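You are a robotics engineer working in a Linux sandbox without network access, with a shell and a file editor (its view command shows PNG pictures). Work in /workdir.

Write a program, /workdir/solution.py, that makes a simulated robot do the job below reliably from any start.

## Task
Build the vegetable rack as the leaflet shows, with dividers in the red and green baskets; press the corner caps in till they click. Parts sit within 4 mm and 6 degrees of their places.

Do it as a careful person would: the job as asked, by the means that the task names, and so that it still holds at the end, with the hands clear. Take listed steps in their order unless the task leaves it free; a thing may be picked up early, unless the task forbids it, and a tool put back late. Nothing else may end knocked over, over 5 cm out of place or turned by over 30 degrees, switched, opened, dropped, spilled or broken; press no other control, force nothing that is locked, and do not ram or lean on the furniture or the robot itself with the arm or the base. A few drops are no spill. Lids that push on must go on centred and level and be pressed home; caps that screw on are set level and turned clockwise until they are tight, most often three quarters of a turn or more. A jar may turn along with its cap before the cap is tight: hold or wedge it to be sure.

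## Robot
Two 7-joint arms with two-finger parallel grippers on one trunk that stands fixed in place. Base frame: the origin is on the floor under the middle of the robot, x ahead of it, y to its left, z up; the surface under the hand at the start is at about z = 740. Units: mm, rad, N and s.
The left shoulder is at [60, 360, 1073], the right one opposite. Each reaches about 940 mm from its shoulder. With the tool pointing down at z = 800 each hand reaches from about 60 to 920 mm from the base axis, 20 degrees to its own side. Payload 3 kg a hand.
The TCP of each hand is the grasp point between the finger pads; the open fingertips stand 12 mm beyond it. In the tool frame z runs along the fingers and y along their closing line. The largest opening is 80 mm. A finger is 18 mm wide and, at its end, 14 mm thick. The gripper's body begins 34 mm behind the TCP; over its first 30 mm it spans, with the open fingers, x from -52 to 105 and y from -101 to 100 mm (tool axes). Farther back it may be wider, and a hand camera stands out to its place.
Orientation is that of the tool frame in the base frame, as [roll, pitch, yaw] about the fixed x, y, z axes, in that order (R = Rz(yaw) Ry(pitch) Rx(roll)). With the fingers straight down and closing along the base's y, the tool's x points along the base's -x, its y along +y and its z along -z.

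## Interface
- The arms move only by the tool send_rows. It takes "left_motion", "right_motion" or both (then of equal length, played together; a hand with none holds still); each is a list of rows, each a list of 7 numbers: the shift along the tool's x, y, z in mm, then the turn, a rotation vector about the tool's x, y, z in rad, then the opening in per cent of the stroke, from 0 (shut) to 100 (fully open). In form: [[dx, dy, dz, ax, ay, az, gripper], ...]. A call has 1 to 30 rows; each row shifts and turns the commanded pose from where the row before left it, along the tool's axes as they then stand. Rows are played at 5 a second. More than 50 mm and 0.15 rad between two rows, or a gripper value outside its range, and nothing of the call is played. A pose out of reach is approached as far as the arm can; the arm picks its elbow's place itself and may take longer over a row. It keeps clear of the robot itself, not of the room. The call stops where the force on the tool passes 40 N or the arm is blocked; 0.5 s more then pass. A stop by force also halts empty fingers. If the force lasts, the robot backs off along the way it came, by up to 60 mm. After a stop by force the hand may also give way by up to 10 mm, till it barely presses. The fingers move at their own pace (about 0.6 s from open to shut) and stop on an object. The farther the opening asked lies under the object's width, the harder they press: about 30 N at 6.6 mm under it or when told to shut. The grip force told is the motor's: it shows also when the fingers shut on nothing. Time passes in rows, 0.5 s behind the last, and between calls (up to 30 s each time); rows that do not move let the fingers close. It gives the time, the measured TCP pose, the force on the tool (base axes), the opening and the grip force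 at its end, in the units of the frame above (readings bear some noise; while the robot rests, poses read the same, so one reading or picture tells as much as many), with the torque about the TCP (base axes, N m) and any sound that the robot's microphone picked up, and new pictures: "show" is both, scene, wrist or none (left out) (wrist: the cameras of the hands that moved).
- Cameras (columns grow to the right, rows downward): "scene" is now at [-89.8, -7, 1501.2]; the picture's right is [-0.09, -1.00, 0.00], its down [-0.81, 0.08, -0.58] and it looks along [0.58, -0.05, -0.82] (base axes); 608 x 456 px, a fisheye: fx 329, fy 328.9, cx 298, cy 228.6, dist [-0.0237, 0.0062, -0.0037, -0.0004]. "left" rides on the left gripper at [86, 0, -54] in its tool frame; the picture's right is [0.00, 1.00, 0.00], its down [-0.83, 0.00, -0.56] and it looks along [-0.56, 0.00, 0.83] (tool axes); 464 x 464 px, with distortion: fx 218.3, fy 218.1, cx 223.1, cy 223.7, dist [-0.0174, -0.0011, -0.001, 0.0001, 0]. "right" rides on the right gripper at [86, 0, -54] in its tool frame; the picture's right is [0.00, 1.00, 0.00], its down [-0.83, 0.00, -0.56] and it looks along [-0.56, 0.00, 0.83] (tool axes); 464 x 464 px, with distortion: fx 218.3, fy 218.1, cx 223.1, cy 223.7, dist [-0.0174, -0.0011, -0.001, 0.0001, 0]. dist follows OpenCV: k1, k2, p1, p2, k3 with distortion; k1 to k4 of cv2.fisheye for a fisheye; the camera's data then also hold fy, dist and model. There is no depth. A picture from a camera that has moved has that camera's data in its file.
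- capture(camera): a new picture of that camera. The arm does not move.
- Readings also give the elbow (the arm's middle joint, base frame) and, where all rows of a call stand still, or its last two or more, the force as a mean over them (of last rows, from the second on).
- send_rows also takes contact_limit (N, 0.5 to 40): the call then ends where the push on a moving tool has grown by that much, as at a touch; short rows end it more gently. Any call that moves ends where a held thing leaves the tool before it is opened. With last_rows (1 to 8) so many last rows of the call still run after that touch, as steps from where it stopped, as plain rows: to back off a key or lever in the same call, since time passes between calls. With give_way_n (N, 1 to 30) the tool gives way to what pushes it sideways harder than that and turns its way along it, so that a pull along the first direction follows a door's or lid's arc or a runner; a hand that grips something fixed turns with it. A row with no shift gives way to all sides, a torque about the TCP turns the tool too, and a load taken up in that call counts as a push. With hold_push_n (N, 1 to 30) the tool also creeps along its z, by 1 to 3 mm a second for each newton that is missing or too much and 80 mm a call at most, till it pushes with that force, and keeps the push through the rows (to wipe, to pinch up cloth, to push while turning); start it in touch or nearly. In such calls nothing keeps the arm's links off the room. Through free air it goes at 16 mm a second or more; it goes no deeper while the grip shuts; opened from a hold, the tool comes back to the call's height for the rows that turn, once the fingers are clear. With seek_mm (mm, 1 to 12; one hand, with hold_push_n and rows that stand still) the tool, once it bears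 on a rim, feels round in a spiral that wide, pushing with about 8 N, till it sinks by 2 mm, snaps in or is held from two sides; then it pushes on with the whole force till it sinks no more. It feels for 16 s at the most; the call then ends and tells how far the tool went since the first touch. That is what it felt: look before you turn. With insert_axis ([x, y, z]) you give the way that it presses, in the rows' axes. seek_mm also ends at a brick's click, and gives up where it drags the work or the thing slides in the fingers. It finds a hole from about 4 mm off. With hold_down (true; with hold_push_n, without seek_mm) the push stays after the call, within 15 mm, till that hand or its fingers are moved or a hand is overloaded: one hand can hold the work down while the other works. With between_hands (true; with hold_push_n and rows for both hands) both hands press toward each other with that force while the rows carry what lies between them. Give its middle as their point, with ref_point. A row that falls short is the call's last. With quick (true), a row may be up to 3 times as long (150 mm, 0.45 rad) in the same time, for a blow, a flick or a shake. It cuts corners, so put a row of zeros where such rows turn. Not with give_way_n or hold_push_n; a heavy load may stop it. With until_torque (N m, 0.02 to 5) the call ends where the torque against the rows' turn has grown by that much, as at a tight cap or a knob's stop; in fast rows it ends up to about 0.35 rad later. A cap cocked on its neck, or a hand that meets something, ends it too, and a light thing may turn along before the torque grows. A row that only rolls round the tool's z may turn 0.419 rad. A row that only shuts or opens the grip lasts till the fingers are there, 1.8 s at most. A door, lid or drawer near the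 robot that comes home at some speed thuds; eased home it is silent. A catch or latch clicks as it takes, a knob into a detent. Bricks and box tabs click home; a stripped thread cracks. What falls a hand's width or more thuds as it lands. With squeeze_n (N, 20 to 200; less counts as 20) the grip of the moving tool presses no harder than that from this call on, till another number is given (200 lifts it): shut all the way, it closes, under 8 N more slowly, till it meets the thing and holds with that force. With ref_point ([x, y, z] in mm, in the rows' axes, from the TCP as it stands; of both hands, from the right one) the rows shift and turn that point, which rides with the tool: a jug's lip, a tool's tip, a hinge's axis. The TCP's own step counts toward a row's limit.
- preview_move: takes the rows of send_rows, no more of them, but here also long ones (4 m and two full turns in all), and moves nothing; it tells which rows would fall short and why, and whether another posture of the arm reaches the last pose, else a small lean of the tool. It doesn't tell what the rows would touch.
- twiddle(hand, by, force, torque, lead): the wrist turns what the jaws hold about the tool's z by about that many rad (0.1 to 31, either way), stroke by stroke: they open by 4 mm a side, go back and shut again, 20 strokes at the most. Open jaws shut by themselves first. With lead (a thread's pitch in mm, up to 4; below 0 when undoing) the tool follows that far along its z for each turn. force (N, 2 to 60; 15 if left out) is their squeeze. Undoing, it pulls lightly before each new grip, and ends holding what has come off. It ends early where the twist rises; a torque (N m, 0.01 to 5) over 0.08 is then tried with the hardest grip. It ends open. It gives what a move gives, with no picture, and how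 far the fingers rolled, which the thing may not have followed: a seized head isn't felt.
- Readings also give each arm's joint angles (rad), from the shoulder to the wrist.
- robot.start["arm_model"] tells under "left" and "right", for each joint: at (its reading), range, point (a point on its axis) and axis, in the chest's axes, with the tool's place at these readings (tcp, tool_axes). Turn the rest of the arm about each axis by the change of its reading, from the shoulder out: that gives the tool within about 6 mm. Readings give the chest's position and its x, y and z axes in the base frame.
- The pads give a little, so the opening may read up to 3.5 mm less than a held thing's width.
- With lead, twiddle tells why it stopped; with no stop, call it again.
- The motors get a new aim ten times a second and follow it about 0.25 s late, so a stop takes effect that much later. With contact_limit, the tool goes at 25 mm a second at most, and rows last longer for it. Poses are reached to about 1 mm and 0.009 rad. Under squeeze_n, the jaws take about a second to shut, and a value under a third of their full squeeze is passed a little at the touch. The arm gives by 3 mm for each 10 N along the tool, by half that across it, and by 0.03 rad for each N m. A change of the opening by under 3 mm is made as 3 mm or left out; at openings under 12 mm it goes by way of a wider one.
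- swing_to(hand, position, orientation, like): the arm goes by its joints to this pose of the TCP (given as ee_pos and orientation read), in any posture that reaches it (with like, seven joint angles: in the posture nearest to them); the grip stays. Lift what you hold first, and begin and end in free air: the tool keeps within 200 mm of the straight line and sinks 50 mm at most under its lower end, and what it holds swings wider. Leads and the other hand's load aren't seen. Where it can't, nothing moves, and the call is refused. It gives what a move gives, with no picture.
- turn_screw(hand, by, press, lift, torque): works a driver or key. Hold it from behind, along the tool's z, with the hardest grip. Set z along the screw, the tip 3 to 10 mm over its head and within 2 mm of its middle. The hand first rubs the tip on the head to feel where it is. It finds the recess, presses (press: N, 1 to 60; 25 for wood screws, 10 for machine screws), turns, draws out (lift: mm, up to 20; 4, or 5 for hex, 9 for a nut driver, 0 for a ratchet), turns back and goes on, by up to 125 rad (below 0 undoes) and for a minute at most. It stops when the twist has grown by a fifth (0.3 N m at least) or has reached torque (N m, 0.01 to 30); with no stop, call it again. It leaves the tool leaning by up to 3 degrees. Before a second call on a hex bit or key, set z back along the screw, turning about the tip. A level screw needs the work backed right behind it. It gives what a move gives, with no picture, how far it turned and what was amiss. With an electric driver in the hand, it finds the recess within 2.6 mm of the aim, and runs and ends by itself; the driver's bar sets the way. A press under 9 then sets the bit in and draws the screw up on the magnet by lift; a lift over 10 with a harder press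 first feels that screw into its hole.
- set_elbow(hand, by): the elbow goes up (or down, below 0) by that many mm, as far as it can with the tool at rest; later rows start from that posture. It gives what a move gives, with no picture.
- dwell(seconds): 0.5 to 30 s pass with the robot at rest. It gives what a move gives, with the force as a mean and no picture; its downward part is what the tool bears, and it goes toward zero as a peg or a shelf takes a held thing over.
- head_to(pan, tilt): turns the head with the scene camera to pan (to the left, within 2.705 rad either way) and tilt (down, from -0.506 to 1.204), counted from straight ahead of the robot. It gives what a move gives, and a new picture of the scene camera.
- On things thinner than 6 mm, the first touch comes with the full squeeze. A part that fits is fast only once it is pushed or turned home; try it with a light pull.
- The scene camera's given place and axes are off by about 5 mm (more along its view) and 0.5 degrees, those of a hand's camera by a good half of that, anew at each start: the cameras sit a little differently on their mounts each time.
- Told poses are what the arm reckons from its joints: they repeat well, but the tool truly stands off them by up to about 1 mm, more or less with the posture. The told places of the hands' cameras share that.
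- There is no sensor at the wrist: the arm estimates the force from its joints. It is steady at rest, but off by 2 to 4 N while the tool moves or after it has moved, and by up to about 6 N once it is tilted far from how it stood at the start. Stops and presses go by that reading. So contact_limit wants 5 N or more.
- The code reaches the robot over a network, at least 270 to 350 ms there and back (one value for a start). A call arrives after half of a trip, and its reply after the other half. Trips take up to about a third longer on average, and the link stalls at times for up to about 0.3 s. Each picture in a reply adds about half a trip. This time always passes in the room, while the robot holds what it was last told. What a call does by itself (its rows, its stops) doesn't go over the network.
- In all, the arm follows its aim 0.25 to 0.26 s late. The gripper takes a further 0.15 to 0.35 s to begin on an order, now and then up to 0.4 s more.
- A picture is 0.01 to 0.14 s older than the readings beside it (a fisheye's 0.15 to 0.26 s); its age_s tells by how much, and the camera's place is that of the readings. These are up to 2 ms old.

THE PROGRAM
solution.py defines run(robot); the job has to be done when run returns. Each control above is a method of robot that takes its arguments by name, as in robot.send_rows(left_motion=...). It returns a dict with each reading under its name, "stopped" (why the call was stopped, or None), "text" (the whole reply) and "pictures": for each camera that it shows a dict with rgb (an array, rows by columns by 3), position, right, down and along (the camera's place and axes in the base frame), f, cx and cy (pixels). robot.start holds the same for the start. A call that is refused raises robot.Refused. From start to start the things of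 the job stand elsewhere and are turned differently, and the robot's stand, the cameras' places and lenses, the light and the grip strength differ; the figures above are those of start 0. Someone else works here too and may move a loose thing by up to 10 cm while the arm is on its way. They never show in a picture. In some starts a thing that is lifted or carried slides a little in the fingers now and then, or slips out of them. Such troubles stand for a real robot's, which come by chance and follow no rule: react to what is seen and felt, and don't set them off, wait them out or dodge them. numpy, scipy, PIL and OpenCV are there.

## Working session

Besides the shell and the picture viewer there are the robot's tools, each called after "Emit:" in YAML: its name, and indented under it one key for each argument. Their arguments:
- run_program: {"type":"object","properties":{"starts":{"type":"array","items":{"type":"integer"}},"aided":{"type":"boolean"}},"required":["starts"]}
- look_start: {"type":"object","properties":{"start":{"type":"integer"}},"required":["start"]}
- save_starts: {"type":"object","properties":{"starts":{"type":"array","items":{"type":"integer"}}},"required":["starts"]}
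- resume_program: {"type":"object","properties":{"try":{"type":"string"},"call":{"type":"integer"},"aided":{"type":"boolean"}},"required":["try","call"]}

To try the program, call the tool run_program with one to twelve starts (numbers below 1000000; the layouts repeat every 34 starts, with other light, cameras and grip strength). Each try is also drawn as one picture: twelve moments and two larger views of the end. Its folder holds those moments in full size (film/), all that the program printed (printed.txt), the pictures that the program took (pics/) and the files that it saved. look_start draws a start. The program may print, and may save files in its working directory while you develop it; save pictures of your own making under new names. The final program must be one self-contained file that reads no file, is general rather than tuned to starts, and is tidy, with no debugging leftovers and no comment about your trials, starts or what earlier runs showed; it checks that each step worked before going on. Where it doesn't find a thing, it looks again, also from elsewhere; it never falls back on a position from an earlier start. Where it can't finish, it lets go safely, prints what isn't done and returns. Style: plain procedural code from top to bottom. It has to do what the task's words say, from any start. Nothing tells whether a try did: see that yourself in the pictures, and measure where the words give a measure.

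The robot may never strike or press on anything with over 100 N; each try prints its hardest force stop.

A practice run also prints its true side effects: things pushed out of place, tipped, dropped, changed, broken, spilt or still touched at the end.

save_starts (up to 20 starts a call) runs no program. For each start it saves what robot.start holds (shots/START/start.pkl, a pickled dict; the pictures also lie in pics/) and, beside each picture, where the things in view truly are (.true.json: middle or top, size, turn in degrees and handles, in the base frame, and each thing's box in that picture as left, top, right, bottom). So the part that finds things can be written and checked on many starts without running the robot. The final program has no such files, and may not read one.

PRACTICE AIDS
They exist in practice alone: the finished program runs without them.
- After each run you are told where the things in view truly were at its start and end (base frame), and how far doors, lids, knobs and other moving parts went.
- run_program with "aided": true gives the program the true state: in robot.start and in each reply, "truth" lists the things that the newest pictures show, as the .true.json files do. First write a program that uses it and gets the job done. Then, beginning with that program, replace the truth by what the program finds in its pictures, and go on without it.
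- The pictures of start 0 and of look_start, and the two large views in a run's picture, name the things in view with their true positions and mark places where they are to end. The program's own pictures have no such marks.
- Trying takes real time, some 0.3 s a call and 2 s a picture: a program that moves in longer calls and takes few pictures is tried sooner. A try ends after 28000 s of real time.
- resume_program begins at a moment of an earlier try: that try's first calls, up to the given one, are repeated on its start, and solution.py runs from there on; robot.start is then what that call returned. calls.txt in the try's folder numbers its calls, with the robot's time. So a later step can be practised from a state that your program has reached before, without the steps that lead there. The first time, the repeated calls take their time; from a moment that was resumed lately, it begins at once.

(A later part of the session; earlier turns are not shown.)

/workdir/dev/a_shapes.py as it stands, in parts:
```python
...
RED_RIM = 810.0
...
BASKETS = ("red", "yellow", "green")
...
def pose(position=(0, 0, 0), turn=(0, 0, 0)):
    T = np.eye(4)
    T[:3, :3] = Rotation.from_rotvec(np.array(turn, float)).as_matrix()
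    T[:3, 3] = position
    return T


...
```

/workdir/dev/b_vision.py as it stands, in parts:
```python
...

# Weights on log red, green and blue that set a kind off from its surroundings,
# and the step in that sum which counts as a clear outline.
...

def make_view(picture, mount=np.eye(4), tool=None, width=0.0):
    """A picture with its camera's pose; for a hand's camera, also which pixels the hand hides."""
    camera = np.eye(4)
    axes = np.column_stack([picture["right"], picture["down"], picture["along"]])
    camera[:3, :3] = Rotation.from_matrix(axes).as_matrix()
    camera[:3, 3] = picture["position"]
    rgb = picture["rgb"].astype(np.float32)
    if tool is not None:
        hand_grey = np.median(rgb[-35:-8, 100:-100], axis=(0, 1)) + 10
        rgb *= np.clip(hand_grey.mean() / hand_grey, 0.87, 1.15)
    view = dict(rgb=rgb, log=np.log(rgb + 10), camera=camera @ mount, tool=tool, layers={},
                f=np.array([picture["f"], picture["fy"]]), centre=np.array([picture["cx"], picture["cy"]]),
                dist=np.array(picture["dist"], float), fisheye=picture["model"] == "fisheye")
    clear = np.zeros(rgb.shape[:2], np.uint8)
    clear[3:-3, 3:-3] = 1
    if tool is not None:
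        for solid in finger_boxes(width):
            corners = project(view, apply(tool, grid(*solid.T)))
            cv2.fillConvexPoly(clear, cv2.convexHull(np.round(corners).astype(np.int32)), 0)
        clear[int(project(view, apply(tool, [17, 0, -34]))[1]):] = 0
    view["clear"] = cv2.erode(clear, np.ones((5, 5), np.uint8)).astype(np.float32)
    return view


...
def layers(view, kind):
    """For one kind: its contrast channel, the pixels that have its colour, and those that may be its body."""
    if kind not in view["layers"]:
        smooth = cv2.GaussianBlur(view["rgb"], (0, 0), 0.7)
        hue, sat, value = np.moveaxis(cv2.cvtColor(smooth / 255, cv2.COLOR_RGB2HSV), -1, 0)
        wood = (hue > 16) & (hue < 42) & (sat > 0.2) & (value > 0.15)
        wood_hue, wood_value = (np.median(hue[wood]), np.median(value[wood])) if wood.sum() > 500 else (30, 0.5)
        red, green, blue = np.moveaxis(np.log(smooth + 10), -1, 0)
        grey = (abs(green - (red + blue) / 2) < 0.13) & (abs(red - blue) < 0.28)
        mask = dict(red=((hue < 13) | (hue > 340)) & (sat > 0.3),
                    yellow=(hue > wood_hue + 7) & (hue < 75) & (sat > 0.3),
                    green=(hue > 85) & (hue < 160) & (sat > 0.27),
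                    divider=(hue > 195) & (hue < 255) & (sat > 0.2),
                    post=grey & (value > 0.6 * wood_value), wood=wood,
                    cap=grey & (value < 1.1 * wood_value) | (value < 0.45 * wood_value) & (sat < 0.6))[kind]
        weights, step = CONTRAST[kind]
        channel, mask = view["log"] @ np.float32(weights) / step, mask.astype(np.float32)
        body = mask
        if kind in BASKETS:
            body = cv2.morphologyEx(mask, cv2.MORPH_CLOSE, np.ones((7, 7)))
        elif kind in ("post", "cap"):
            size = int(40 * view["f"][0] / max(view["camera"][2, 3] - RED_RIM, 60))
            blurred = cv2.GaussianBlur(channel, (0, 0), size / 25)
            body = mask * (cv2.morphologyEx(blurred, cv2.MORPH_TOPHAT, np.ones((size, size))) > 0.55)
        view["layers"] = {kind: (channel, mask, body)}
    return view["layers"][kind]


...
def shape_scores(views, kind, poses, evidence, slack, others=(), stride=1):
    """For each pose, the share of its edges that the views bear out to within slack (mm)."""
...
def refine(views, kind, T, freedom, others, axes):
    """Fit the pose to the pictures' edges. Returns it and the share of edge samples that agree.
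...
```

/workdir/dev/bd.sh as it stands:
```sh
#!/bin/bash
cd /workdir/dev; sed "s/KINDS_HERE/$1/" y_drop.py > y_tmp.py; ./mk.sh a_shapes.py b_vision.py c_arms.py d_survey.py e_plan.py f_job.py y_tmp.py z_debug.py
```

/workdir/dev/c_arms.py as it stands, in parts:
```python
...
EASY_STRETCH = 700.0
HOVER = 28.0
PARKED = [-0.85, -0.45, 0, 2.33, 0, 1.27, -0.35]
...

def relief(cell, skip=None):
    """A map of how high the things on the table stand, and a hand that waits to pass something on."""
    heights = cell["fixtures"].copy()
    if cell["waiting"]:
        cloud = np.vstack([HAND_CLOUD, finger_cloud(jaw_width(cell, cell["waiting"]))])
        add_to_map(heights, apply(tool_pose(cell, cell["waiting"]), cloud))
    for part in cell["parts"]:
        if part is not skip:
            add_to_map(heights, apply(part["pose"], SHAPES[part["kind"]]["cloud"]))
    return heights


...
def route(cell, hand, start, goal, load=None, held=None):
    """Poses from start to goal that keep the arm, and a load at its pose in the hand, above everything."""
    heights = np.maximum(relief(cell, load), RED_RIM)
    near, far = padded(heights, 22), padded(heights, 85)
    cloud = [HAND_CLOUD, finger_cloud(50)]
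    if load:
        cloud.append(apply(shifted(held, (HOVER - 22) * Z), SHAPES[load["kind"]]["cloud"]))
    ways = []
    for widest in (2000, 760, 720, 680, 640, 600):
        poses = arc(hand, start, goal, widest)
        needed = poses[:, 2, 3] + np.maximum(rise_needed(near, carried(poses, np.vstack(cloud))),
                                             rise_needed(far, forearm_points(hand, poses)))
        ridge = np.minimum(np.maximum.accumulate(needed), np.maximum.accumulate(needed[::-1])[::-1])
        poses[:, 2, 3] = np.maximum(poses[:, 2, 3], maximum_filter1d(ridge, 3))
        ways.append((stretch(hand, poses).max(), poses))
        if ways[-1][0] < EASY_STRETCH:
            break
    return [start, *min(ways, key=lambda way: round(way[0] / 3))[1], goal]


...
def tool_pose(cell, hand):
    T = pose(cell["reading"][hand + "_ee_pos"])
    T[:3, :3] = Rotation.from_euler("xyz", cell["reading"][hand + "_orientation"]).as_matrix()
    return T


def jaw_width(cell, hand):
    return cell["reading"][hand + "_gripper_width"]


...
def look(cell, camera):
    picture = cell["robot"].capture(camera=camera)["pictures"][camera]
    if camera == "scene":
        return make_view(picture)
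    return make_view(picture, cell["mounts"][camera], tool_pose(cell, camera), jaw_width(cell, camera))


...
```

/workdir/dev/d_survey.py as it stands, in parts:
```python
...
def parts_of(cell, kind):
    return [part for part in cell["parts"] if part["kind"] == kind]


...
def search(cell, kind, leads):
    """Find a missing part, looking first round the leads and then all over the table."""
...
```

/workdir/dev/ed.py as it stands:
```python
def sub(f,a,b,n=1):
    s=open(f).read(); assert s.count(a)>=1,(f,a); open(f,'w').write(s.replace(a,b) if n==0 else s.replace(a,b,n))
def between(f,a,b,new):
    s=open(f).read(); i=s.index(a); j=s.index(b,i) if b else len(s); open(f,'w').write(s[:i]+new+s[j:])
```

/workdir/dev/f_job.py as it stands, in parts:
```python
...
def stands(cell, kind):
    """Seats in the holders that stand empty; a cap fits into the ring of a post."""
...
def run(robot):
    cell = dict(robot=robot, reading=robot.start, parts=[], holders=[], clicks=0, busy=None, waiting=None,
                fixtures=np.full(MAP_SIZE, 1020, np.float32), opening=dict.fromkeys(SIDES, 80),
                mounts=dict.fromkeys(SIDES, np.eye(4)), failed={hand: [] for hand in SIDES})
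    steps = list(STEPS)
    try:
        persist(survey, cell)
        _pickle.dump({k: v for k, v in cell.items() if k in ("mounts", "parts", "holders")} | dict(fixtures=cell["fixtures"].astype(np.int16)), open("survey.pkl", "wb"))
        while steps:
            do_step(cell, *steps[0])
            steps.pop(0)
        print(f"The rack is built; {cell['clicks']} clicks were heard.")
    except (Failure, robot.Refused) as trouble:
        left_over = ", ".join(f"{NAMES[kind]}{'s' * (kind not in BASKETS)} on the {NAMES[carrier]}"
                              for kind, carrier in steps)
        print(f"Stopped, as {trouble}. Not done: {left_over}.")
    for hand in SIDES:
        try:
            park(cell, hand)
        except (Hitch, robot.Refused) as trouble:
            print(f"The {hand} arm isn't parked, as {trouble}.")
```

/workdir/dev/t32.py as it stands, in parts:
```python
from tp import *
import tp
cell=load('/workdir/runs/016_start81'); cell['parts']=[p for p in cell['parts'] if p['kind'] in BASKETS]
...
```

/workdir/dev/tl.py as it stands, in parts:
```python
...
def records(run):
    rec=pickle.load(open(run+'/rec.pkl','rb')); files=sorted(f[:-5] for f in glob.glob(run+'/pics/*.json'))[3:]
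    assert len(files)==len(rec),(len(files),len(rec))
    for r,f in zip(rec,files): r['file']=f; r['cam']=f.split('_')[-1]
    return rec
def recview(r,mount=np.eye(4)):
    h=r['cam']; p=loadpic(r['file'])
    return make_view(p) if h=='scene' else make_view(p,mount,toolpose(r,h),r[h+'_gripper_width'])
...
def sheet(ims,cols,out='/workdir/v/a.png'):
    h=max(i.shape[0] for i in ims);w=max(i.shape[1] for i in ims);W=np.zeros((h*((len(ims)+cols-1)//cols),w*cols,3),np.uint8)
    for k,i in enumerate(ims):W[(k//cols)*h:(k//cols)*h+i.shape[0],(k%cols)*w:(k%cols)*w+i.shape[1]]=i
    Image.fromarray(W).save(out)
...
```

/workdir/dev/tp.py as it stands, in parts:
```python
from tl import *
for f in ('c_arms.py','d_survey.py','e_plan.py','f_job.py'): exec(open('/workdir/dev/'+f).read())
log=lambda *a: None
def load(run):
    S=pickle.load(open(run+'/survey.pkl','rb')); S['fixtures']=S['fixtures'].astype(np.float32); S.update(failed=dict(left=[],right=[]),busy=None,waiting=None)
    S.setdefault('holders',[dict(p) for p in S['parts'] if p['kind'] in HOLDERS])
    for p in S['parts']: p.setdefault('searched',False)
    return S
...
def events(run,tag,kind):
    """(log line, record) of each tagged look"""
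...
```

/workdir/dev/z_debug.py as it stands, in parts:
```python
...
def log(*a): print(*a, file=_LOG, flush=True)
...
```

```bash
cd /workdir/dev; cat > nl.sh <<'E'
#!/bin/bash
# non-call lines of a log: nl.sh run [tail]
grep -n -v "^[0-9]* \(l\|r\|capture\|swing_to\|head_to\) " /workdir/runs/$1/log.txt | grep -v ":FIND\|:CAL" | tail -${2:-20} | sed 's/np.float64//g; s/array//g; s/np.True_/T/g; s/np.False_/F/g; s/  */ /g; s/[()]//g' | cut -c1-${3:-250}
E
chmod +x nl.sh; ./nl.sh 017_start92 14; grep "FIND yellow" ../runs/017_start92/log.txt; echo; ./nl.sh 017_start95 42 170
```

```text
166:HOME post 0.91 [0.39 0.26 0.23] [0. 0. 0.] | err [0.71 0.26 0.23] tilt 0/0
167:PLAN yellow left 1.4 [620.37 345.1 802.29] [620.41 70.02 920. ] [-1.54 0. -0. -1.04 0. 0. ] [ 0. 66.2 -24. ]
170:PRE yellow 0.54 [ 0.05 0.23 -0.44] | err [ 0.41 0.35 -0.15] tilt 0/0
171:HITCH the yellow basket wasn't seen where it had been
179:NOTE rack 0.8 [ 0.22 -0.21 -0. ] 
186:NOTE search yellow [620.37 345.1 752. ] [0.53, [620.48, 345.22, 802.22], 1.0, T, 0.47, [616.19, 341.68, 769.35], -0.88, False, 0.43, [620.44, 369.21, 802.28], 1.0, T]
193:NOTE search yellow [430.63 359.81 752. ] [0.45, [587.51, 346.24, 766.08], -0.94, False, 0.34, [565.55, 328.8 , 790.98], -0.87, False, 0.32, [567.53, 350.31, 783.14], -0.82, False]
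201:NOTE search yellow [430.63 69.81 752. ] []
209:NOTE search yellow [ 430.63 -220.19 752. ] []
217:NOTE search yellow [660.63 359.81 752. ] [0.63, [620.97, 344.97, 746.8 ], -1.0, False, 0.58, [620.44, 345.37, 802.07], 1.0, T, 0.53, [620.45, 345.39, 802.08], 1.0, T]
224:NOTE search yellow [620.44 345.37 782.07] [0.51, [640.65, 345.88, 750.37], -0.64, False, 0.5, [620.35, 345.22, 801.97], 1.0, T, 0.48, [633.21, 347.08, 734.74], -0.96, False]
231:NOTE search yellow [660.63 69.81 752. ] []
239:NOTE search yellow [ 660.63 -220.19 752. ] []
241:cpu 116.795308179 real 480.2297110557556
FIND yellow 0.62 [620.37 345.1  802.29] 1.0 True
FIND yellow 0.57 [620.25 345.15 802.42] 1.0 False

144:HELD post 0.8 [ 2.85 0.31 14.53] [ 0. 0.05 -0. ] | err [-1.94 3.83 1.13] tilt 3/0
145:RACK red 0.94 [ 0.23 0.05 -0.56] -0.001 
148:HELD post 0.7 [-0.45 0.36 0.19] [ 0. 0.02 -0. ] | err [-2.32 2.86 0.08] tilt 1/3
149:RACK red 0.94 [-0.05 -0.02 -0.53] -0.0 
152:DOWN post 0, 0 True 18.2
155:HELD post 0.91 [-2.54 -0.48 0.62] [ 0. -0.04 -0. ] | err [-0.43 0.66 -0.49] tilt 2/3
156:RACK red 0.94 [-0.07 0.05 -0.66] 0.0 
159:DOWN post 0, 1.2 True 0.2
163:HOME post 0.91 [-1.23 -0.75 -1.14] [ 0. 0. -0.] | err [-0.13 0.54 -1.15] tilt 0/0
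164:PLAN post right 4.0 [ 583.9 -194.77 800.07] [777.26 -82. 839.99] [-0.48 -0. 0. -0.42 0. 0. ] [ 0. 0. 19.]
169:PRE post 0.89 [ 0.09 -0.17 -0. ] | err [-1.02 0.06 0.06] tilt 0/0
174:HELD post 0.84 [0.1 0.31 1.09] [0. 0.01 0. ] | err [-0.75 0.41 -0.49] tilt 1/1
175:RACK red 0.94 [-1.18 -1.21 -0.26] -0.003 
178:DOWN post 0, 0 True -0.8
182:HOME post 0.84 [-0.09 0.05 -0.65] [ 0. 0. -0.] | err [-0.34 0.66 -0.66] tilt 0/0
183:PLAN yellow left 2.1 [725.53 338.03 802.29] [718.02 19.75 919.99] [-1.87 -0. -0. -1.05 0. 0. ] [ 0. 66.2 -24. ]
187:PRE yellow 0.85 [ 0.99 0.01 -0.65] | err [-0.55 0. -0.36] tilt 0/0
192:HELD yellow 0.96 [0.85 0.47 0.52] [ 0. -0.01 0. ] | err [-0.2 1.03 -0.92] tilt 1/0
195:DOWN yellow 0, 0 True -0.4
199:HOME yellow 0.94 [ 0.11 -1.31 -0.91] [ 0. 0. -0.] | err [ 0.26 0.75 -0.91] tilt 0/0
200:PLAN post left 3.3 [513.22 170.18 800.04] [660.29 122.9 949.99] [-0.39 -0. 0. -0.41 0. 0. ] [ 0. 0. 19.]
203:PRE post 0.83 [ 0.39 1.01 -0.04] | err [-1.39 1.19 0. ] tilt 0/0
208:HELD post 0.84 [ 1.02 0.02 19.45] [0. 0.07 0. ] | err [-0.68 -0.38 -1.55] tilt 4/3
209:RACK yellow 0.85 [-0.03 0.08 0.14] -0.003 | err [-1.03 0.82 0.13] tilt 0/0
212:HELD post 0.86 [ 0.23 -0.01 -1.1 ] [0. 0. 0.] | err [-0.18 -0.21 -1.55] tilt 0/1
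213:RACK yellow 0.86 [ 0.01 0.31 -0.06] -0.003 | err [-1.03 1.12 -0.07] tilt 0/0
216:DOWN post 0, 0 True -0.9
220:HOME post 0.83 [-0.05 0.12 -1.05] [-0. 0. -0.] | err [-0.19 0.75 -1.05] tilt 0/0
221:PLAN post left 3.9 [ 583.79 -129.72 800.05] [776.86 122.65 949.99] [-0.82 0. -0. -0.47 0. 0. ] [ 0. 0. 19.]
224:PRE post 0.86 [ 0.85 0.77 -0.09] | err [-0.35 1.05 -0.04] tilt 0/0
228:NOTE own drop post 5 0.95 [ 777.2 121.2 1015.8]
231:HITCH own drop
240:NOTE rack 0.69 [-0.33 0.01 -0.28] | err [-1.35 0.16 -0.29] tilt 0/0
247:NOTE search post [777.44 122.35 752. ] [0.38, [888.53, 138.29, 751.02], -0.0, T, 0.37, [882.96, 53.56, 780.31], -0.7, F, 0.35, [918.7 , 35.43, 775. ], -0.0, T]
254:NOTE search post [527.67 310.15 752. ] [0.28, [631.15, 286.22, 909.76], -0.78, F, 0.28, [604.11, 350.97, 907.55], 0.11, F, 0.26, [648.67, 372.64, 894.84], 0.23, F]
262:NOTE search post [527.67 20.15 752. ] [0.56, [695.34, 151.37, 862.65], -0.63, T, 0.49, [695.59, 159.03, 848.83], 0.37, T, 0.24, [528.74, -11.01, 784.89], 0.83, T]
269:NOTE search post [695.34 151.37 842.65] [0.31, [ 671.99, 162.28, 1032.51], -0.23, F, 0.28, [ 683.21, 157.94, 1028.88], -0.09, F, 0.24, [ 675.8 , 160.57, 1034.03], -0.
277:NOTE search post [ 527.67 -269.85 752. ] [0.18, [ 390.58, -255.97, 786.82], 0.78, T, 0.16, [ 390.6 , -259.71, 784.63], -0.84, T, 0.14, [ 389.92, -255.23, 777.72], 0.7
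285:NOTE search post [757.67 310.15 752. ] [0.4, [887.27, 394.21, 751.02], -0.0, T, 0.38, [875.03, 147.93, 763.1 ], 0.0, T, 0.3, [878.75, 151.2 , 761.19], 0.06, T]
292:NOTE search post [757.67 20.15 752. ] [0.37, [810.29, 114.59, 937.54], -0.97, F, 0.28, [758.46, 32.83, 980.15], -0.13, F, 0.26, [919.57, 25.85, 775.02], 0.0, T]
301:NOTE search post [ 757.67 -269.85 752. ] [0.45, [ 744.24, -116.33, 802.11], -0.88, T, 0.43, [ 738.02, -121.47, 812.4 ], 0.92, T, 0.43, [ 744.68, -116.02, 800.87], 0.8
303:cpu 145.414198397 real 591.1711001396179
```

```bash
cd /workdir/dev; sed -n '226,303p' ../runs/017_start95/log.txt | grep "^[0-9]* [lr] \|swing" | sed 's/ q \[/ q[/; s/  */ /g' | cut -c1-190 | awk 'NR<4 || NR>14'; cat > t33.py <<'E'
from tp import *
import sys
run='/workdir/runs/'+sys.argv[1]; R=records(run); last={}
for r in R:
    if r['n']<int(sys.argv[2]): continue
    s=[(t['name'][:6],t['centre'],t['yaw'],t['tilt']) for t in r['truth'] if any(k in t['name'] for k in sys.argv[3:])]
    if s!=last: print(r['n'],s)
    last=s
E
python t33.py 017_start95 160 yellow green
```

```text
156 l 1 t 377.5 [584.6, -128.6, 819.0] [3.142, 0.004, 1.571] F [0.2, 0.2, 2.4] w 21.1 q[ 0.51 0.86 0.3 1.47 -0.3 0.85 -0.66]
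157 l 15 t 381.3 [777.2, 121.2, 1015.8] [3.14, -0.002, 2.343] F [0.2, -0.6, 0.9] w 21.1 q[ 0.23 0.76 0.15 1.09 -0.11 1.3 -0.43]
158 l 1 t 382.7 [777.5, 122.3, 1015.8] [-3.141, -0.004, 2.343] F [0.6, -0.7, 0.3] w 52.1 q[ 0.23 0.76 0.15 1.09 -0.11 1.3 -0.43]
178 l 9 t 423.7 [499.6, 274.6, 922.9] [3.136, 0.0, -2.248] F [-0.1, 1.3, 0.8] w 79.9 q[ 0.01 -0.04 0.18 2.56 0.01 0.63 1.08]
180 l 30 t 434.1 [531.7, 92.5, 984.6] [3.141, 0.005, 1.813] F [-0.4, 0.7, 1.2] w 79.9 q[ 0.13 0.09 0.39 2.2 -0.04 0.85 -0.78]
181 l 4 t 435.8 [530.6, 65.4, 959.2] [3.136, 0.002, 1.517] F [0.2, 0.3, 1.0] w 79.9 q[ 0.14 0.17 0.42 2.17 -0.1 0.81 -0.99]
183 l 8 t 438.6 [491.1, 47.5, 922.7] [-3.14, -0.002, 2.508] F [0.6, 0.2, 1.3] w 79.9 q[ 0.28 0.18 0.35 2.27 -0.09 0.7 0.06]
185 l 9 t 441.7 [486.2, 3.3, 922.1] [-3.14, 0.0, -2.765] F [0.3, 0.5, 0.3] w 79.9 q[ 0.44 0.24 0.26 2.19 -0.09 0.72 1.13]
187 l 19 t 450.9 [683.5, 194.8, 1012.1] [-3.136, 0.005, 1.824] F [-0.1, -0.1, 0.8] w 79.9 q[ 0.01 0.36 0.28 1.75 -0.1 1.05 -0.99]
189 l 8 t 453.8 [652.8, 165.2, 1031.5] [3.138, 0.003, 2.826] F [0.5, 0.3, 0.7] w 79.9 q[ 0.14 0.26 0.19 1.83 -0.06 1.05 0.04]
191 l 9 t 456.8 [660.4, 122.6, 1032.0] [3.141, 0.002, -2.459] F [0.8, 1.5, 0.0] w 79.9 q[ 0.29 0.33 0.1 1.73 -0.04 1.08 1.08]
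193 l 25 t 465.3 [332.6, 672.1, 1149.5] [-3.14, 0.002, -2.651] F [1.3, 1.2, 0.8] w 79.9 q[-0.34 -0.51 -0.43 2.33 -0.21 1.29 -0.17]
194 r 19 t 469.9 [495.8, -237.3, 921.9] [-3.136, 0.002, 2.337] F [0.2, -0.8, -1.0] w 79.9 q[-0.03 -0.03 0.31 2.54 0.01 0.63 1.07]
196 r 9 t 473.0 [483.0, -278.6, 921.2] [3.136, 0.009, -2.955] F [0.7, 0.3, -2.9] w 79.9 q[-0.02 -0.09 0.22 2.62 0.04 0.6 -0.03]
198 r 9 t 476.2 [511.4, -312.3, 922.1] [3.135, -0.002, -1.953] F [-0.1, -0.5, -1.5] w 79.9 q[-0.02 -0.03 0.13 2.54 0.01 0.64 -1.09]
200 r 15 t 481.7 [330.0, -669.4, 1151.1] [-3.142, 0.005, 2.644] F [1.4, -0.5, -2.6] w 79.9 q[-0.63 -0.48 -0.19 2.34 -0.09 1.27 -0.27]
201 l 19 t 486.3 [735.8, 349.3, 920.7] [3.138, -0.005, 2.07] F [1.0, 0.2, 1.8] w 79.9 q[ 0.1 0.55 -0.1 1.69 0.06 0.91 -1.09]
203 l 8 t 489.2 [712.8, 313.7, 922.9] [-3.135, -0.002, 3.077] F [0.3, 0.4, 1.5] w 79.9 q[ 0.29 0.5 -0.24 1.78 0.16 0.88 -0.09]
205 l 8 t 492.0 [731.0, 274.5, 922.5] [-3.14, 0.0, -2.218] F [0.9, 1.2, 1.7] w 79.9 q[ 0.48 0.59 -0.42 1.68 0.29 0.93 0.88]
207 l 17 t 500.4 [752.2, 64.4, 954.0] [-3.14, -0.003, 1.689] F [1.8, 2.2, 0.9] w 79.9 q[ 0.36 0.78 0.07 1.21 -0.05 1.16 -1.02]
209 l 9 t 503.4 [716.8, 40.3, 973.4] [-3.138, 0.005, 2.69] F [1.9, 1.6, 1.1] w 79.9 q[ 0.54 0.67 -0.12 1.35 0.09 1.12 -0.04]
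211 l 8 t 506.2 [719.6, -3.9, 967.6] [3.138, -0.001, -2.595] F [1.7, 0.5, 1.5] w 79.9 q[ 0.67 0.79 -0.26 1.18 0.2 1.2 0.96]
213 l 30 t 518.0 [373.6, 662.3, 1139.1] [-3.142, -0.002, -2.648] F [0.7, -0.5, 1.1] w 79.9 q[ 0.01 -0.5 -0.66 2.28 -0.31 1.28 -0.01]
214 l 2 t 519.3 [331.8, 672.1, 1151.3] [-3.142, -0.002, -2.646] F [2.7, 1.3, 1.4] w 79.9 q[-0.03 -0.61 -0.67 2.31 -0.37 1.35 -0.03]
215 r 24 t 525.2 [729.4, -236.2, 921.1] [-3.141, -0.002, 2.264] F [-0.1, -1.6, -0.5] w 79.9 q[-0. 0.57 0.22 1.66 -0.15 0.92 1.15]
217 r 8 t 528.0 [713.5, -275.9, 922.1] [3.14, 0.004, -3.007] F [0.7, -0.1, -0.8] w 79.9 q[-0.2 0.53 0.37 1.77 -0.24 0.89 0.14]
219 r 8 t 530.9 [738.2, -311.1, 922.2] [3.138, -0.003, -2.016] F [-1.1, -0.1, -0.9] w 79.9 q[-0.37 0.63 0.53 1.65 -0.38 0.97 -0.83]
221 r 20 t 539.1 [329.5, -668.6, 1149.8] [3.141, 0.002, 2.641] F [0.7, -0.5, -1.0] w 79.9 q[-1.04 -0.48 0.16 2.34 0.08 1.27 -0.42]
163 [('yellow', [719.0, 20.0, 895.0], -90.0, 0), ('green ', [739.0, -234.0, 777.0], -99.0, 0)]
208 [('yellow', [732.0, -24.0, 897.0], -107.0, 0), ('green ', [733.0, -254.0, 777.0], -98.0, 0)]
210 [('yellow', [735.0, -18.0, 895.0], -106.0, 0), ('green ', [733.0, -254.0, 777.0], -98.0, 0)]
216 [('yellow', [725.0, -7.0, 895.0], -113.0, 0), ('green ', [733.0, -254.0, 777.0], -98.0, 0)]
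```

```bash
cd /workdir/dev; ./nl.sh 017_start97 16 200 | head -9; ./nl.sh 017_start96 14 200;  ./nl.sh 017_start90 200 220 | grep -A6 "own drop post"; ./nl.sh 017_start111 200 220 | grep "own drop\|found\|HITCH"; cat > t34.py <<'E'
from tp import *
import sys
ims=[]
for a in sys.argv[2:]:
    run,line,*k=a.split(':'); run='/workdir/runs/'+run; R=records(run); L=open(run+'/log.txt').read().split('\n')
    ns=[int(l.split()[0]) for l in L[:int(line)] if ' capture ' in l]
    for j in (k or ['1']):
        r=[r for r in R if r['n']==ns[-int(j)]][0]; ims.append(np.array(Image.open(r['file']+'.png').convert('RGB')))
sheet(ims,int(sys.argv[1]))
E
./nl.sh 017_start94 200 220 | grep -A2 "own drop cap"
```

```text
239:HELD divider 0.94 [-0.39 0.26 -0.2 ] [ 0. 0. -0.] | err [ 0.08 -0.88 -0.7 ] tilt 0/0
242:DOWN divider 0, 0 True -0.3
251:NOTE rack 0.79 [-0.16 0.04 -5.29] 
258:NOTE search divider [ 449.53 -105.61 752. ] [0.97, [ 449.3 , -105.43, 779.65], 1.0, T, 0.93, [ 449.4 , -105.16, 779.12], 1.0, T, 0.93, [ 449.42, -105.2 , 779.12], 1.0, T]
259:NOTE found divider 0.97 [ 449.3 -105.43 779.65] 1.0 | err [-0.7 -0.43 -0.35] tilt 0/0
260:PLAN divider right 6.9 [ 449.3 -105.43 779.65] [724.98 -41.64 792. ] [ 0.61 -0. 0. 0.13 -0. 0. ] [-25. 0. 7.]
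263:PRE divider 0.96 [-0.06 0.41 -0.06] | err [-0.76 -0.02 -0.41] tilt 0/0
268:HELD divider 0.98 [-0.37 -0.73 -0.22] [-0. 0. -0.] | err [-0.29 -0.36 -0.11] tilt 0/1
269:RACK red 0.4 [ 0.74 1.1 -0.05] 0.001 
337:NOTE rack 0.7 [ 0.83 -0.73 -0.2 ] | err [-0.9 -0.9 -0.19] tilt 0/0
344:NOTE search divider [440.47 -17.53 752. ] [0.54, [569.41, 10.98, 961.48], 0.49, T, 0.54, [552.56, 7.53, 969.51], 0.52, T, 0.52, [563.25, 4.69, 964.26], 0.5, T]
352:NOTE search divider [330.07 209.12 752. ] []
360:NOTE search divider [330.07 -80.88 752. ] []
368:NOTE search divider [ 330.07 -370.88 752. ] []
376:NOTE search divider [560.07 209.12 752. ] [0.26, [606.48, 364.75, 896.49], -0.84, F, 0.19, [614.84, 377.98, 884.15], -0.86, F, 0.13, [601.27, 361.92, 886.02], -0.54, F]
384:NOTE search divider [560.07 -80.88 752. ] [0.89, [ 518.44, -56.32, 1007.83], -0.0, T, 0.77, [523.63, -6.24, 956.08], 0.67, T, 0.7, [522.76, -7.66, 955.78], 0.64, T]
391:NOTE search divider [518.44 -56.32 987.83] [0.76, [564.21, -44.38, 928.55], -0.23, T, 0.73, [551.77, -13.97, 935.59], -0.68, T, 0.7, [550.06, -34.56, 942.46], -0.07, T]
392:NOTE found divider 0.76 [564.21 -44.38 928.55] -0.23 | err [ 45.21 10.62 -79.45] tilt 77/90
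393:PLAN divider left inf [564.21 -44.38 928.55] [ 520.14 -44.58 1012. ] [-0.78 0.81 1.09 -2.45 -0.29 0.35] [-25. 0. 7.]
394:PLAN divider left inf [564.21 -44.38 928.55] [ 420. -80.88 1020. ] [ 1.12 -1.32 1.09 0.55 1.34 0.82] [-50. 10.5 0. ]
395:PLAN divider left inf [564.21 -44.38 928.55] [ 520.14 -44.58 1012. ] [-0.78 0.81 1.09 -2.45 -0.29 0.35] [-25. 0. 7.]
396:PLAN divider left inf [564.21 -44.38 928.55] [ 420. -80.88 1020. ] [ 1.12 -1.32 1.09 0.55 1.34 0.82] [-50. 10.5 0. ]
398:cpu 176.292984715 real 741.8736431598663
217:NOTE own drop post 1 0.79 [463.2 -71. 914.5]
220:HITCH own drop
229:NOTE rack 0.81 [ 1.1 1.17 -0.07] 
236:NOTE search post [463.09 -70.63 752. ] [0.88, [518.29, -66.1 , 775.04], 0.0, T, 0.83, [518.08, -65.89, 774.53], 0.03, T, 0.83, [518.54, -65.93, 774.56], 0.01, T]
243:NOTE search post [518.29 -66.1 755.04] [0.87, [518.31, -66.28, 774.9 ], 0.0, T, 0.84, [518.26, -66.3 , 774.91], 0.01, T, 0.83, [518.41, -66.3 , 774.78], -0.0, T]
244:NOTE found post 0.87 [518.31 -66.28 774.9 ] 0.0 | err [ 1.31 0.72 -0.1 ] tilt 90/90
245:PLAN post right 4.4 [315.14 134.27 802.12] [ 464.62 -182.24 840. ] [-0.37 0.01 0. -0.38 -0. -0. ] [ 0. 0. -19.]
83:NOTE own drop divider 1 0.1 [348.6 -4.9 827.6]
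86:HITCH own drop
103:NOTE found divider 0.97 [348.85 -5.25 779.88] 1.0 | err [-1.15 -0.25 -0.12] tilt 0/0
129:NOTE own drop post 0 0.72 [ 496.4 -184.9 904.9]
132:HITCH own drop
149:NOTE found post 0.83 [ 496.04 -184.79 800.04] 1.0 | err [-0.96 0.21 0.04] tilt 0/0
226:HITCH the left arm stopped: stopped in row 8 left hand: the held thing left the tool; the commanded pose is now the measured one
246:NOTE found yellow 0.78 [551.79 228.19 801.66] 1.0 | err [-0.24 -0.83 -0.34] tilt 0/0
391:NOTE own drop cap 0 0.86 [ 533.1 -56.9 1093.6]
394:HITCH own drop
465:NOTE found cap 0.58 [ 582.66 10.53 1005.16] -0.87 | err [49.01 20.87 6.85] tilt 29/180
477:NOTE own drop cap 1 0.28 [291. 286.7 853.6]
480:HITCH own drop
498:NOTE found cap 0.8 [290.93 287.6 763.82] 1.0 | err [-0.07 -0.4 0.32] tilt 0/0
387:NOTE own drop cap 1 0.51 [ 314.3 7. 1018.1]
390:HITCH own drop
399:NOTE rack 0.77 [-0.55 -0.65 -0.03] | err [-0.42 0.1 -0.03] tilt 0/0
--
430:NOTE own drop cap 2 0.43 [ 501.6 -63.3 1180.1]
433:HITCH own drop
443:NOTE rack 0.73 [ 0.13 0.16 -0.29] | err [-0.31 0.25 -0.28] tilt 0/0
```

```bash
cd /workdir/dev; python t34.py 3 017_start92:170 017_start97:269 017_start97:251:2 017_start96:384:2 017_start96:391:2 017_start94:450:2 017_start90:243:2 017_start111:410:2 017_start95:247:2; ./nl.sh 017_start97 200 200 | sed -n '1,16p'
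```

```text
58:PLAN divider right 3.2 [ 449.56 -105.56 779.83] [ 619.69 -117.07 792. ] [ 0.58 0. -0. 0.41 0. 0. ] [0. 0. 7.]
61:PRE divider 0.97 [ 0.77 0.44 -0.17] | err [ 0.33 -0.12 -0.34] tilt 0/0
65:NOTE own drop divider 0 0.23 [ 451.3 -105.4 852. ]
68:HITCH own drop
77:NOTE rack 0.84 [0.05 0.16 0.04] 
84:NOTE search divider [ 451.1 -105.11 752. ] [0.97, [ 450.67, -105.65, 779.7 ], 1.0, T, 0.92, [ 450.78, -105.74, 779.33], 1.0, T, 0.84, [ 451.59, -106.25, 777.11], 1.0, T]
85:NOTE found divider 0.97 [ 450.67 -105.65 779.7 ] 1.0 | err [-0.33 -0.65 -0.3 ] tilt 0/0
86:PLAN divider right 2.6 [ 450.67 -105.65 779.7 ] [ 619.72 -116.91 792. ] [0.58 0. 0. 0.41 0. 0. ] [0. 0. 7.]
89:PRE divider 0.96 [ 0.67 0.17 -0.18] | err [ 0.35 -0.48 -0.48] tilt 0/0
94:HELD divider 0.72 [ 1.83 -0.69 34.78] [ 0. 0. -0.] | err [-0.23 0.27 -4.68] tilt 0/5
95:RACK red 0.16 [0.32 0.88 0.04] 0.002 
96:HITCH the rack wasn't seen where it had been
99:HELD divider 0.78 [ 0.27 0.06 -0.31] [ 0. -0. -0.] | err [-0.49 -0.39 -4.66] tilt 0/5
102:DOWN divider 0, 0 True 0.0
111:NOTE rack 0.79 [116.81 4.65 -5.47] 
118:NOTE search divider [ 451.34 -105.26 752. ] [0.98, [ 450.78, -105.58, 779.68], 1.0, T, 0.93, [ 450.81, -105.42, 779.32], 1.0, T, 0.93, [ 450.81, -105.61, 779.32], 1.0, T]
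```

View /workdir/v/a.png

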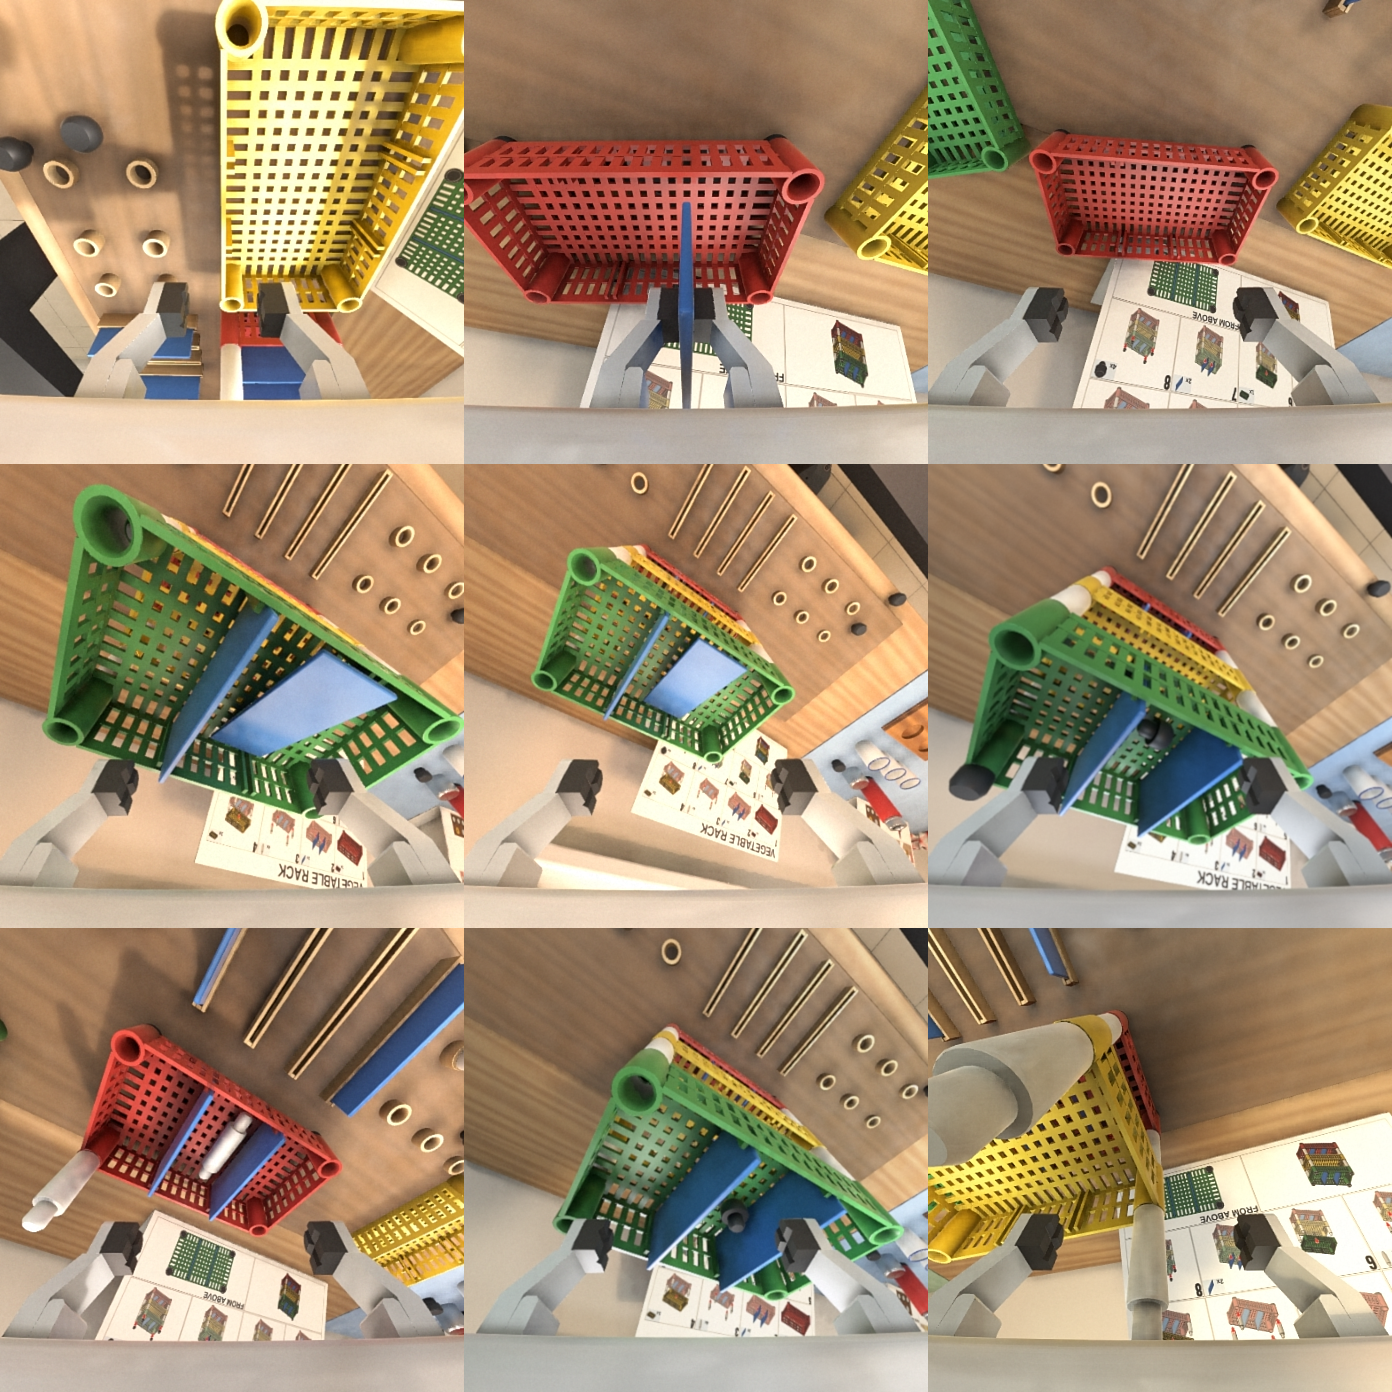

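```bash
cd /workdir/dev; python - <<'E'
import glob,re
for f in sorted(glob.glob('/workdir/runs/0*/log.txt')):
    L=open(f).read().split('\n'); kind=''; ev=[]; n=0; own=False
    for l in L:
        w=l.split()
        if w[:1]==['PRE']: kind=w[1]; own=False
        if 'own drop' in l: own=True
        if w[:1]==['HOME']: n+=1
        if 'left the tool' in l and w[0].isdigit():
            ev.append(f"OUT {kind} row {re.search('row (.d+)'.replace('.d',chr(92)+'d'),l).group(1)}/{w[2]} z={l.split('[')[1].split(']')[0].split(',')[2]}")
        if w[:1]==['HELD'] and not own:
            v=[float(x) for x in l.split('[')[1].split(']')[0].split()]
            if abs(v[2])>5: ev.append(f"{w[1]} {v[2]:.0f}")
    if n: print(f.split('/')[-2],n,ev)
E
```

```text
Traceback (most recent call last):
  File "<stdin>", line 10, in <module>
IndexError: list index out of range
```

```bash
cd /workdir/dev; cat > slips.py <<'E'
import glob,re
for f in sorted(glob.glob('/workdir/runs/0*/log.txt')):
    L=open(f).read().split('\n'); kind=''; ev=[]; n=0; own=False
    for l in L:
        w=l.split()
        if w[:1]==['PRE'] and len(w)>1: kind=w[1]; own=False
        if 'own drop' in l: own=True
        if w[:1]==['HOME']: n+=1
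        try:
            if 'left the tool' in l and w[0].isdigit():
                ev.append("OUT %s row %s/%s z=%s"%(kind,re.search(r'row (\d+)',l).group(1),w[2],l.split('[')[1].split(']')[0].split(',')[2]))
            if w[:1]==['HELD'] and not own:
                v=[float(x) for x in l.split('[')[1].split(']')[0].split()]
                if abs(v[2])>5: ev.append(f"{w[1]} {v[2]:.0f}")
        except Exception: pass
    if n: print(f.split('/')[-2],n,*ev,sep=' | ')
E
python slips.py
```

```text
010_start0 | 18
010_start12 | 3
010_start20 | 18 | yellow 5
010_start3 | 11
012_start36 | 19
012_start37 | 11
012_start46 | 19
012_start49 | 17 | post 11
012_start52 | 1 | OUT divider row 9/9 z= 871.0
012_start54 | 14 | OUT divider row 5/18 z= 983.3
012_start59 | 18
012_start65 | 19
014_start37 | 21 | divider -5
014_start48 | 18 | OUT post row 5/18 z= 979.4 | divider 23 | OUT cap row 3/17 z= 863.4
014_start49 | 18
014_start50 | 19
014_start51 | 17
014_start52 | 18
014_start54 | 18 | divider -5
014_start64 | 18
015_start69 | 18
015_start72 | 18
015_start73 | 18
015_start75 | 18 | post 21
016_start77 | 6
016_start81 | 17
016_start87 | 18
016_start89 | 18
017_start111 | 17 | OUT yellow row 8/15 z= 942.5
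017_start90 | 12 | divider 18
017_start91 | 18
017_start92 | 6 | divider 17
017_start94 | 15
017_start95 | 8 | post 15 | post 19
017_start96 | 13 | OUT divider row 5/15 z= 1077.0
```

```bash
cd /workdir/dev; python - <<'E'
from ed import *
between('b_vision.py','# Weights on log red','def make_view','''# For each kind: the step that counts as a clear outline, and weights on log red, green, blue and 1.
# The least of these sums sets the kind off from its surroundings.
CONTRAST = dict(red=(0.3, [(1, -1, 0, 0)]), yellow=(0.25, [(-1, 1.7, -0.7, 0)]), green=(0.25, [(-1, 1, 0, 0)]),
                divider=(0.4, [(-1, 0, 1, 0)]), wood=(0.3, [(1, 0, -1, 0)]),
                post=(0.22, [(-0.5, 0, 1, 0), (1, -0.5, 0, 0.1), (1, 0, -0.5, 0.2)]),
                cap=(0.26, [(-1, 0, 0.7, 0), (0.7, -1, 0, 0.15), (0.7, 0, -1, 0.3)]))


''')
sub('b_vision.py','''    view = dict(rgb=rgb, log=np.log(rgb + 10), camera=camera @ mount, tool=tool, layers={},
''','''    view = dict(rgb=rgb, log=np.log(rgb + 10), glare=picture["rgb"][..., :2].min(-1) > 243,
                camera=camera @ mount, tool=tool, top=top, layers={},
''')
sub('b_vision.py','''def make_view(picture, mount=np.eye(4), tool=None, width=0.0):
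    """A picture with its camera's pose; for a hand's camera, also which pixels the hand hides."""''','''def make_view(picture, mount=np.eye(4), tool=None, width=0.0, top=RED_RIM):
    """A picture with its camera's pose, the pixels that the hand hides, and how high the rack stands."""''')
sub('b_vision.py','''yellow=(hue > wood_hue + 7) & (hue < 75) & (sat > 0.3),''','''yellow=(hue > wood_hue + 7) & (hue < 75) & (sat > 0.3) | view["glare"],''')
between('b_vision.py','        weights, step = CONTRAST[kind]','        view["layers"] = {kind','''        step, weights = CONTRAST[kind]
        channel = cv2.transform(view["log"], np.float32(weights) / step).reshape(*mask.shape, -1).min(-1)
        body = mask = mask.astype(np.float32)
        if kind in BASKETS:
            body = cv2.morphologyEx(mask, cv2.MORPH_CLOSE, np.ones((7, 7)))
        elif kind in ("post", "cap"):
            far, near = (view["f"][0] / max(view["camera"][2, 3] - level, 90) for level in (RED_RIM, view["top"]))
            blurred = cv2.GaussianBlur(channel, (0, 0), 1.6 * far)
            body = mask * (cv2.morphologyEx(blurred, cv2.MORPH_TOPHAT, np.ones((int(40 * near),) * 2)) > 0.55)
''')
sub('c_arms.py','''cell["mounts"][camera], tool_pose(cell, camera), jaw_width(cell, camera))''','''cell["mounts"][camera], tool_pose(cell, camera), jaw_width(cell, camera), max(rims(cell)))''')
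sub('c_arms.py','''def relief(cell''','''def rims(cell):
    """The heights of the rack's baskets so far."""
    return [part["pose"][2, 3] for part in cell["parts"] if part["fitted"] and part["kind"] in BASKETS]


def relief(cell''')
sub('c_arms.py','HOVER = 28.0','HOVER = 46.0')
sub('c_arms.py','''    heights = np.maximum(relief(cell, load), RED_RIM)
''','''    heights = np.maximum(relief(cell, load), RED_RIM) + cell["allowance"]
''')
sub('f_job.py','''busy=None, waiting=None,
''','''busy=None, waiting=None, allowance=0,
''')
sub('tp.py','busy=None,waiting=None','busy=None,waiting=None,allowance=0')
E
cat > t35.py <<'E'
from tp import *
import tp
old=dict(tp.CONTRAST)
for run in sorted(glob.glob('/workdir/runs/01[567]*')):
    cell=load(run); out=run[-8:]; E=events(run,'PRE','yellow')
    R=[r for r in records(run) if r['cam']!='scene'][:12]+[e[1] for e in E[:1]]
    V=[recview(r,cell['mounts'][r['cam']]) for r in R]
    T=parts_of(cell,'yellow')[0]['pose']
    if T[2,2]<0: T=pose([518,315,802],np.radians(-105)*Z)
    for VV in (V[:12],V[12:]):
      if not VV: continue
      for c in ((0.25,[(0,1,-1,0)]),(0.25,[(-1,1.7,-.7,0)]),(0.2,[(-1.4,2,-.6,0)])):
        tp.CONTRAST['yellow']=c
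        for v in VV: v['layers']={}
        M,a=refine(VV,'yellow',T,np.array([2,2,2,.02,.02,.02]),(),np.eye(3))
        out+=' %.2f/%.2f/%.2f'%(a,*shape_scores(VV,'yellow',np.array([M,M@pose(12*X)]),colour_step,2.0))
      out+=' |'
    print(out)
E
sed -i 's/^import tp$/import tp, tl/; s/tp.CONTRAST\[/tl.CONTRAST[/' t35.py; python t35.py
```

```text
_start69 0.79/0.61/0.44 0.78/0.60/0.41 0.78/0.63/0.42 | 0.94/0.86/0.72 0.95/0.90/0.73 0.95/0.91/0.74 |
_start72 0.87/0.69/0.47 0.87/0.73/0.48 0.87/0.74/0.49 | 0.95/0.86/0.81 0.96/0.94/0.77 0.96/0.94/0.76 |
_start73 0.82/0.61/0.41 0.82/0.63/0.39 0.82/0.68/0.42 | 0.92/0.93/0.60 0.94/0.97/0.58 0.94/0.97/0.57 |
_start75 0.87/0.74/0.41 0.87/0.79/0.42 0.87/0.83/0.44 | 0.96/0.88/0.76 0.96/0.92/0.72 0.96/0.93/0.72 |
_start77 0.81/0.46/0.23 0.82/0.54/0.25 0.82/0.64/0.29 |
_start81 0.83/0.61/0.43 0.83/0.63/0.43 0.83/0.68/0.47 | 0.94/0.84/0.77 0.95/0.92/0.75 0.95/0.92/0.74 |
_start87 0.84/0.45/0.32 0.84/0.52/0.36 0.84/0.56/0.39 | 0.93/0.65/0.64 0.95/0.73/0.65 0.94/0.73/0.64 |
_start89 0.82/0.76/0.38 0.82/0.78/0.38 0.82/0.82/0.42 | 0.96/0.91/0.80 0.96/0.91/0.77 0.96/0.90/0.77 |
start111 0.83/0.66/0.37 0.83/0.67/0.36 0.83/0.72/0.39 | 0.94/0.92/0.73 0.94/0.94/0.72 0.94/0.94/0.72 |
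_start90 0.77/0.69/0.35 0.77/0.76/0.39 0.77/0.82/0.41 | 0.59/0.56/0.40 0.59/0.64/0.49 0.56/0.62/0.47 |
_start91 0.86/0.40/0.26 0.87/0.50/0.32 0.86/0.59/0.37 | 0.92/0.67/0.65 0.94/0.91/0.70 0.94/0.93/0.71 |
_start92 0.82/0.36/0.23 0.83/0.41/0.23 0.83/0.44/0.24 | 0.92/0.00/0.05 0.94/0.57/0.41 0.94/0.78/0.60 |
_start94 0.79/0.77/0.44 0.79/0.74/0.41 0.79/0.76/0.41 | 0.93/0.84/0.77 0.94/0.93/0.75 0.94/0.94/0.75 |
_start95 0.89/0.77/0.42 0.89/0.83/0.44 0.89/0.85/0.46 | 0.95/0.90/0.72 0.96/0.90/0.71 0.97/0.91/0.72 |
_start96 0.86/0.60/0.40 0.85/0.68/0.46 0.85/0.71/0.48 | 0.93/0.77/0.70 0.94/0.93/0.70 0.95/0.94/0.70 |
_start97 0.84/0.67/0.46 0.84/0.70/0.46 0.84/0.74/0.48 |
```

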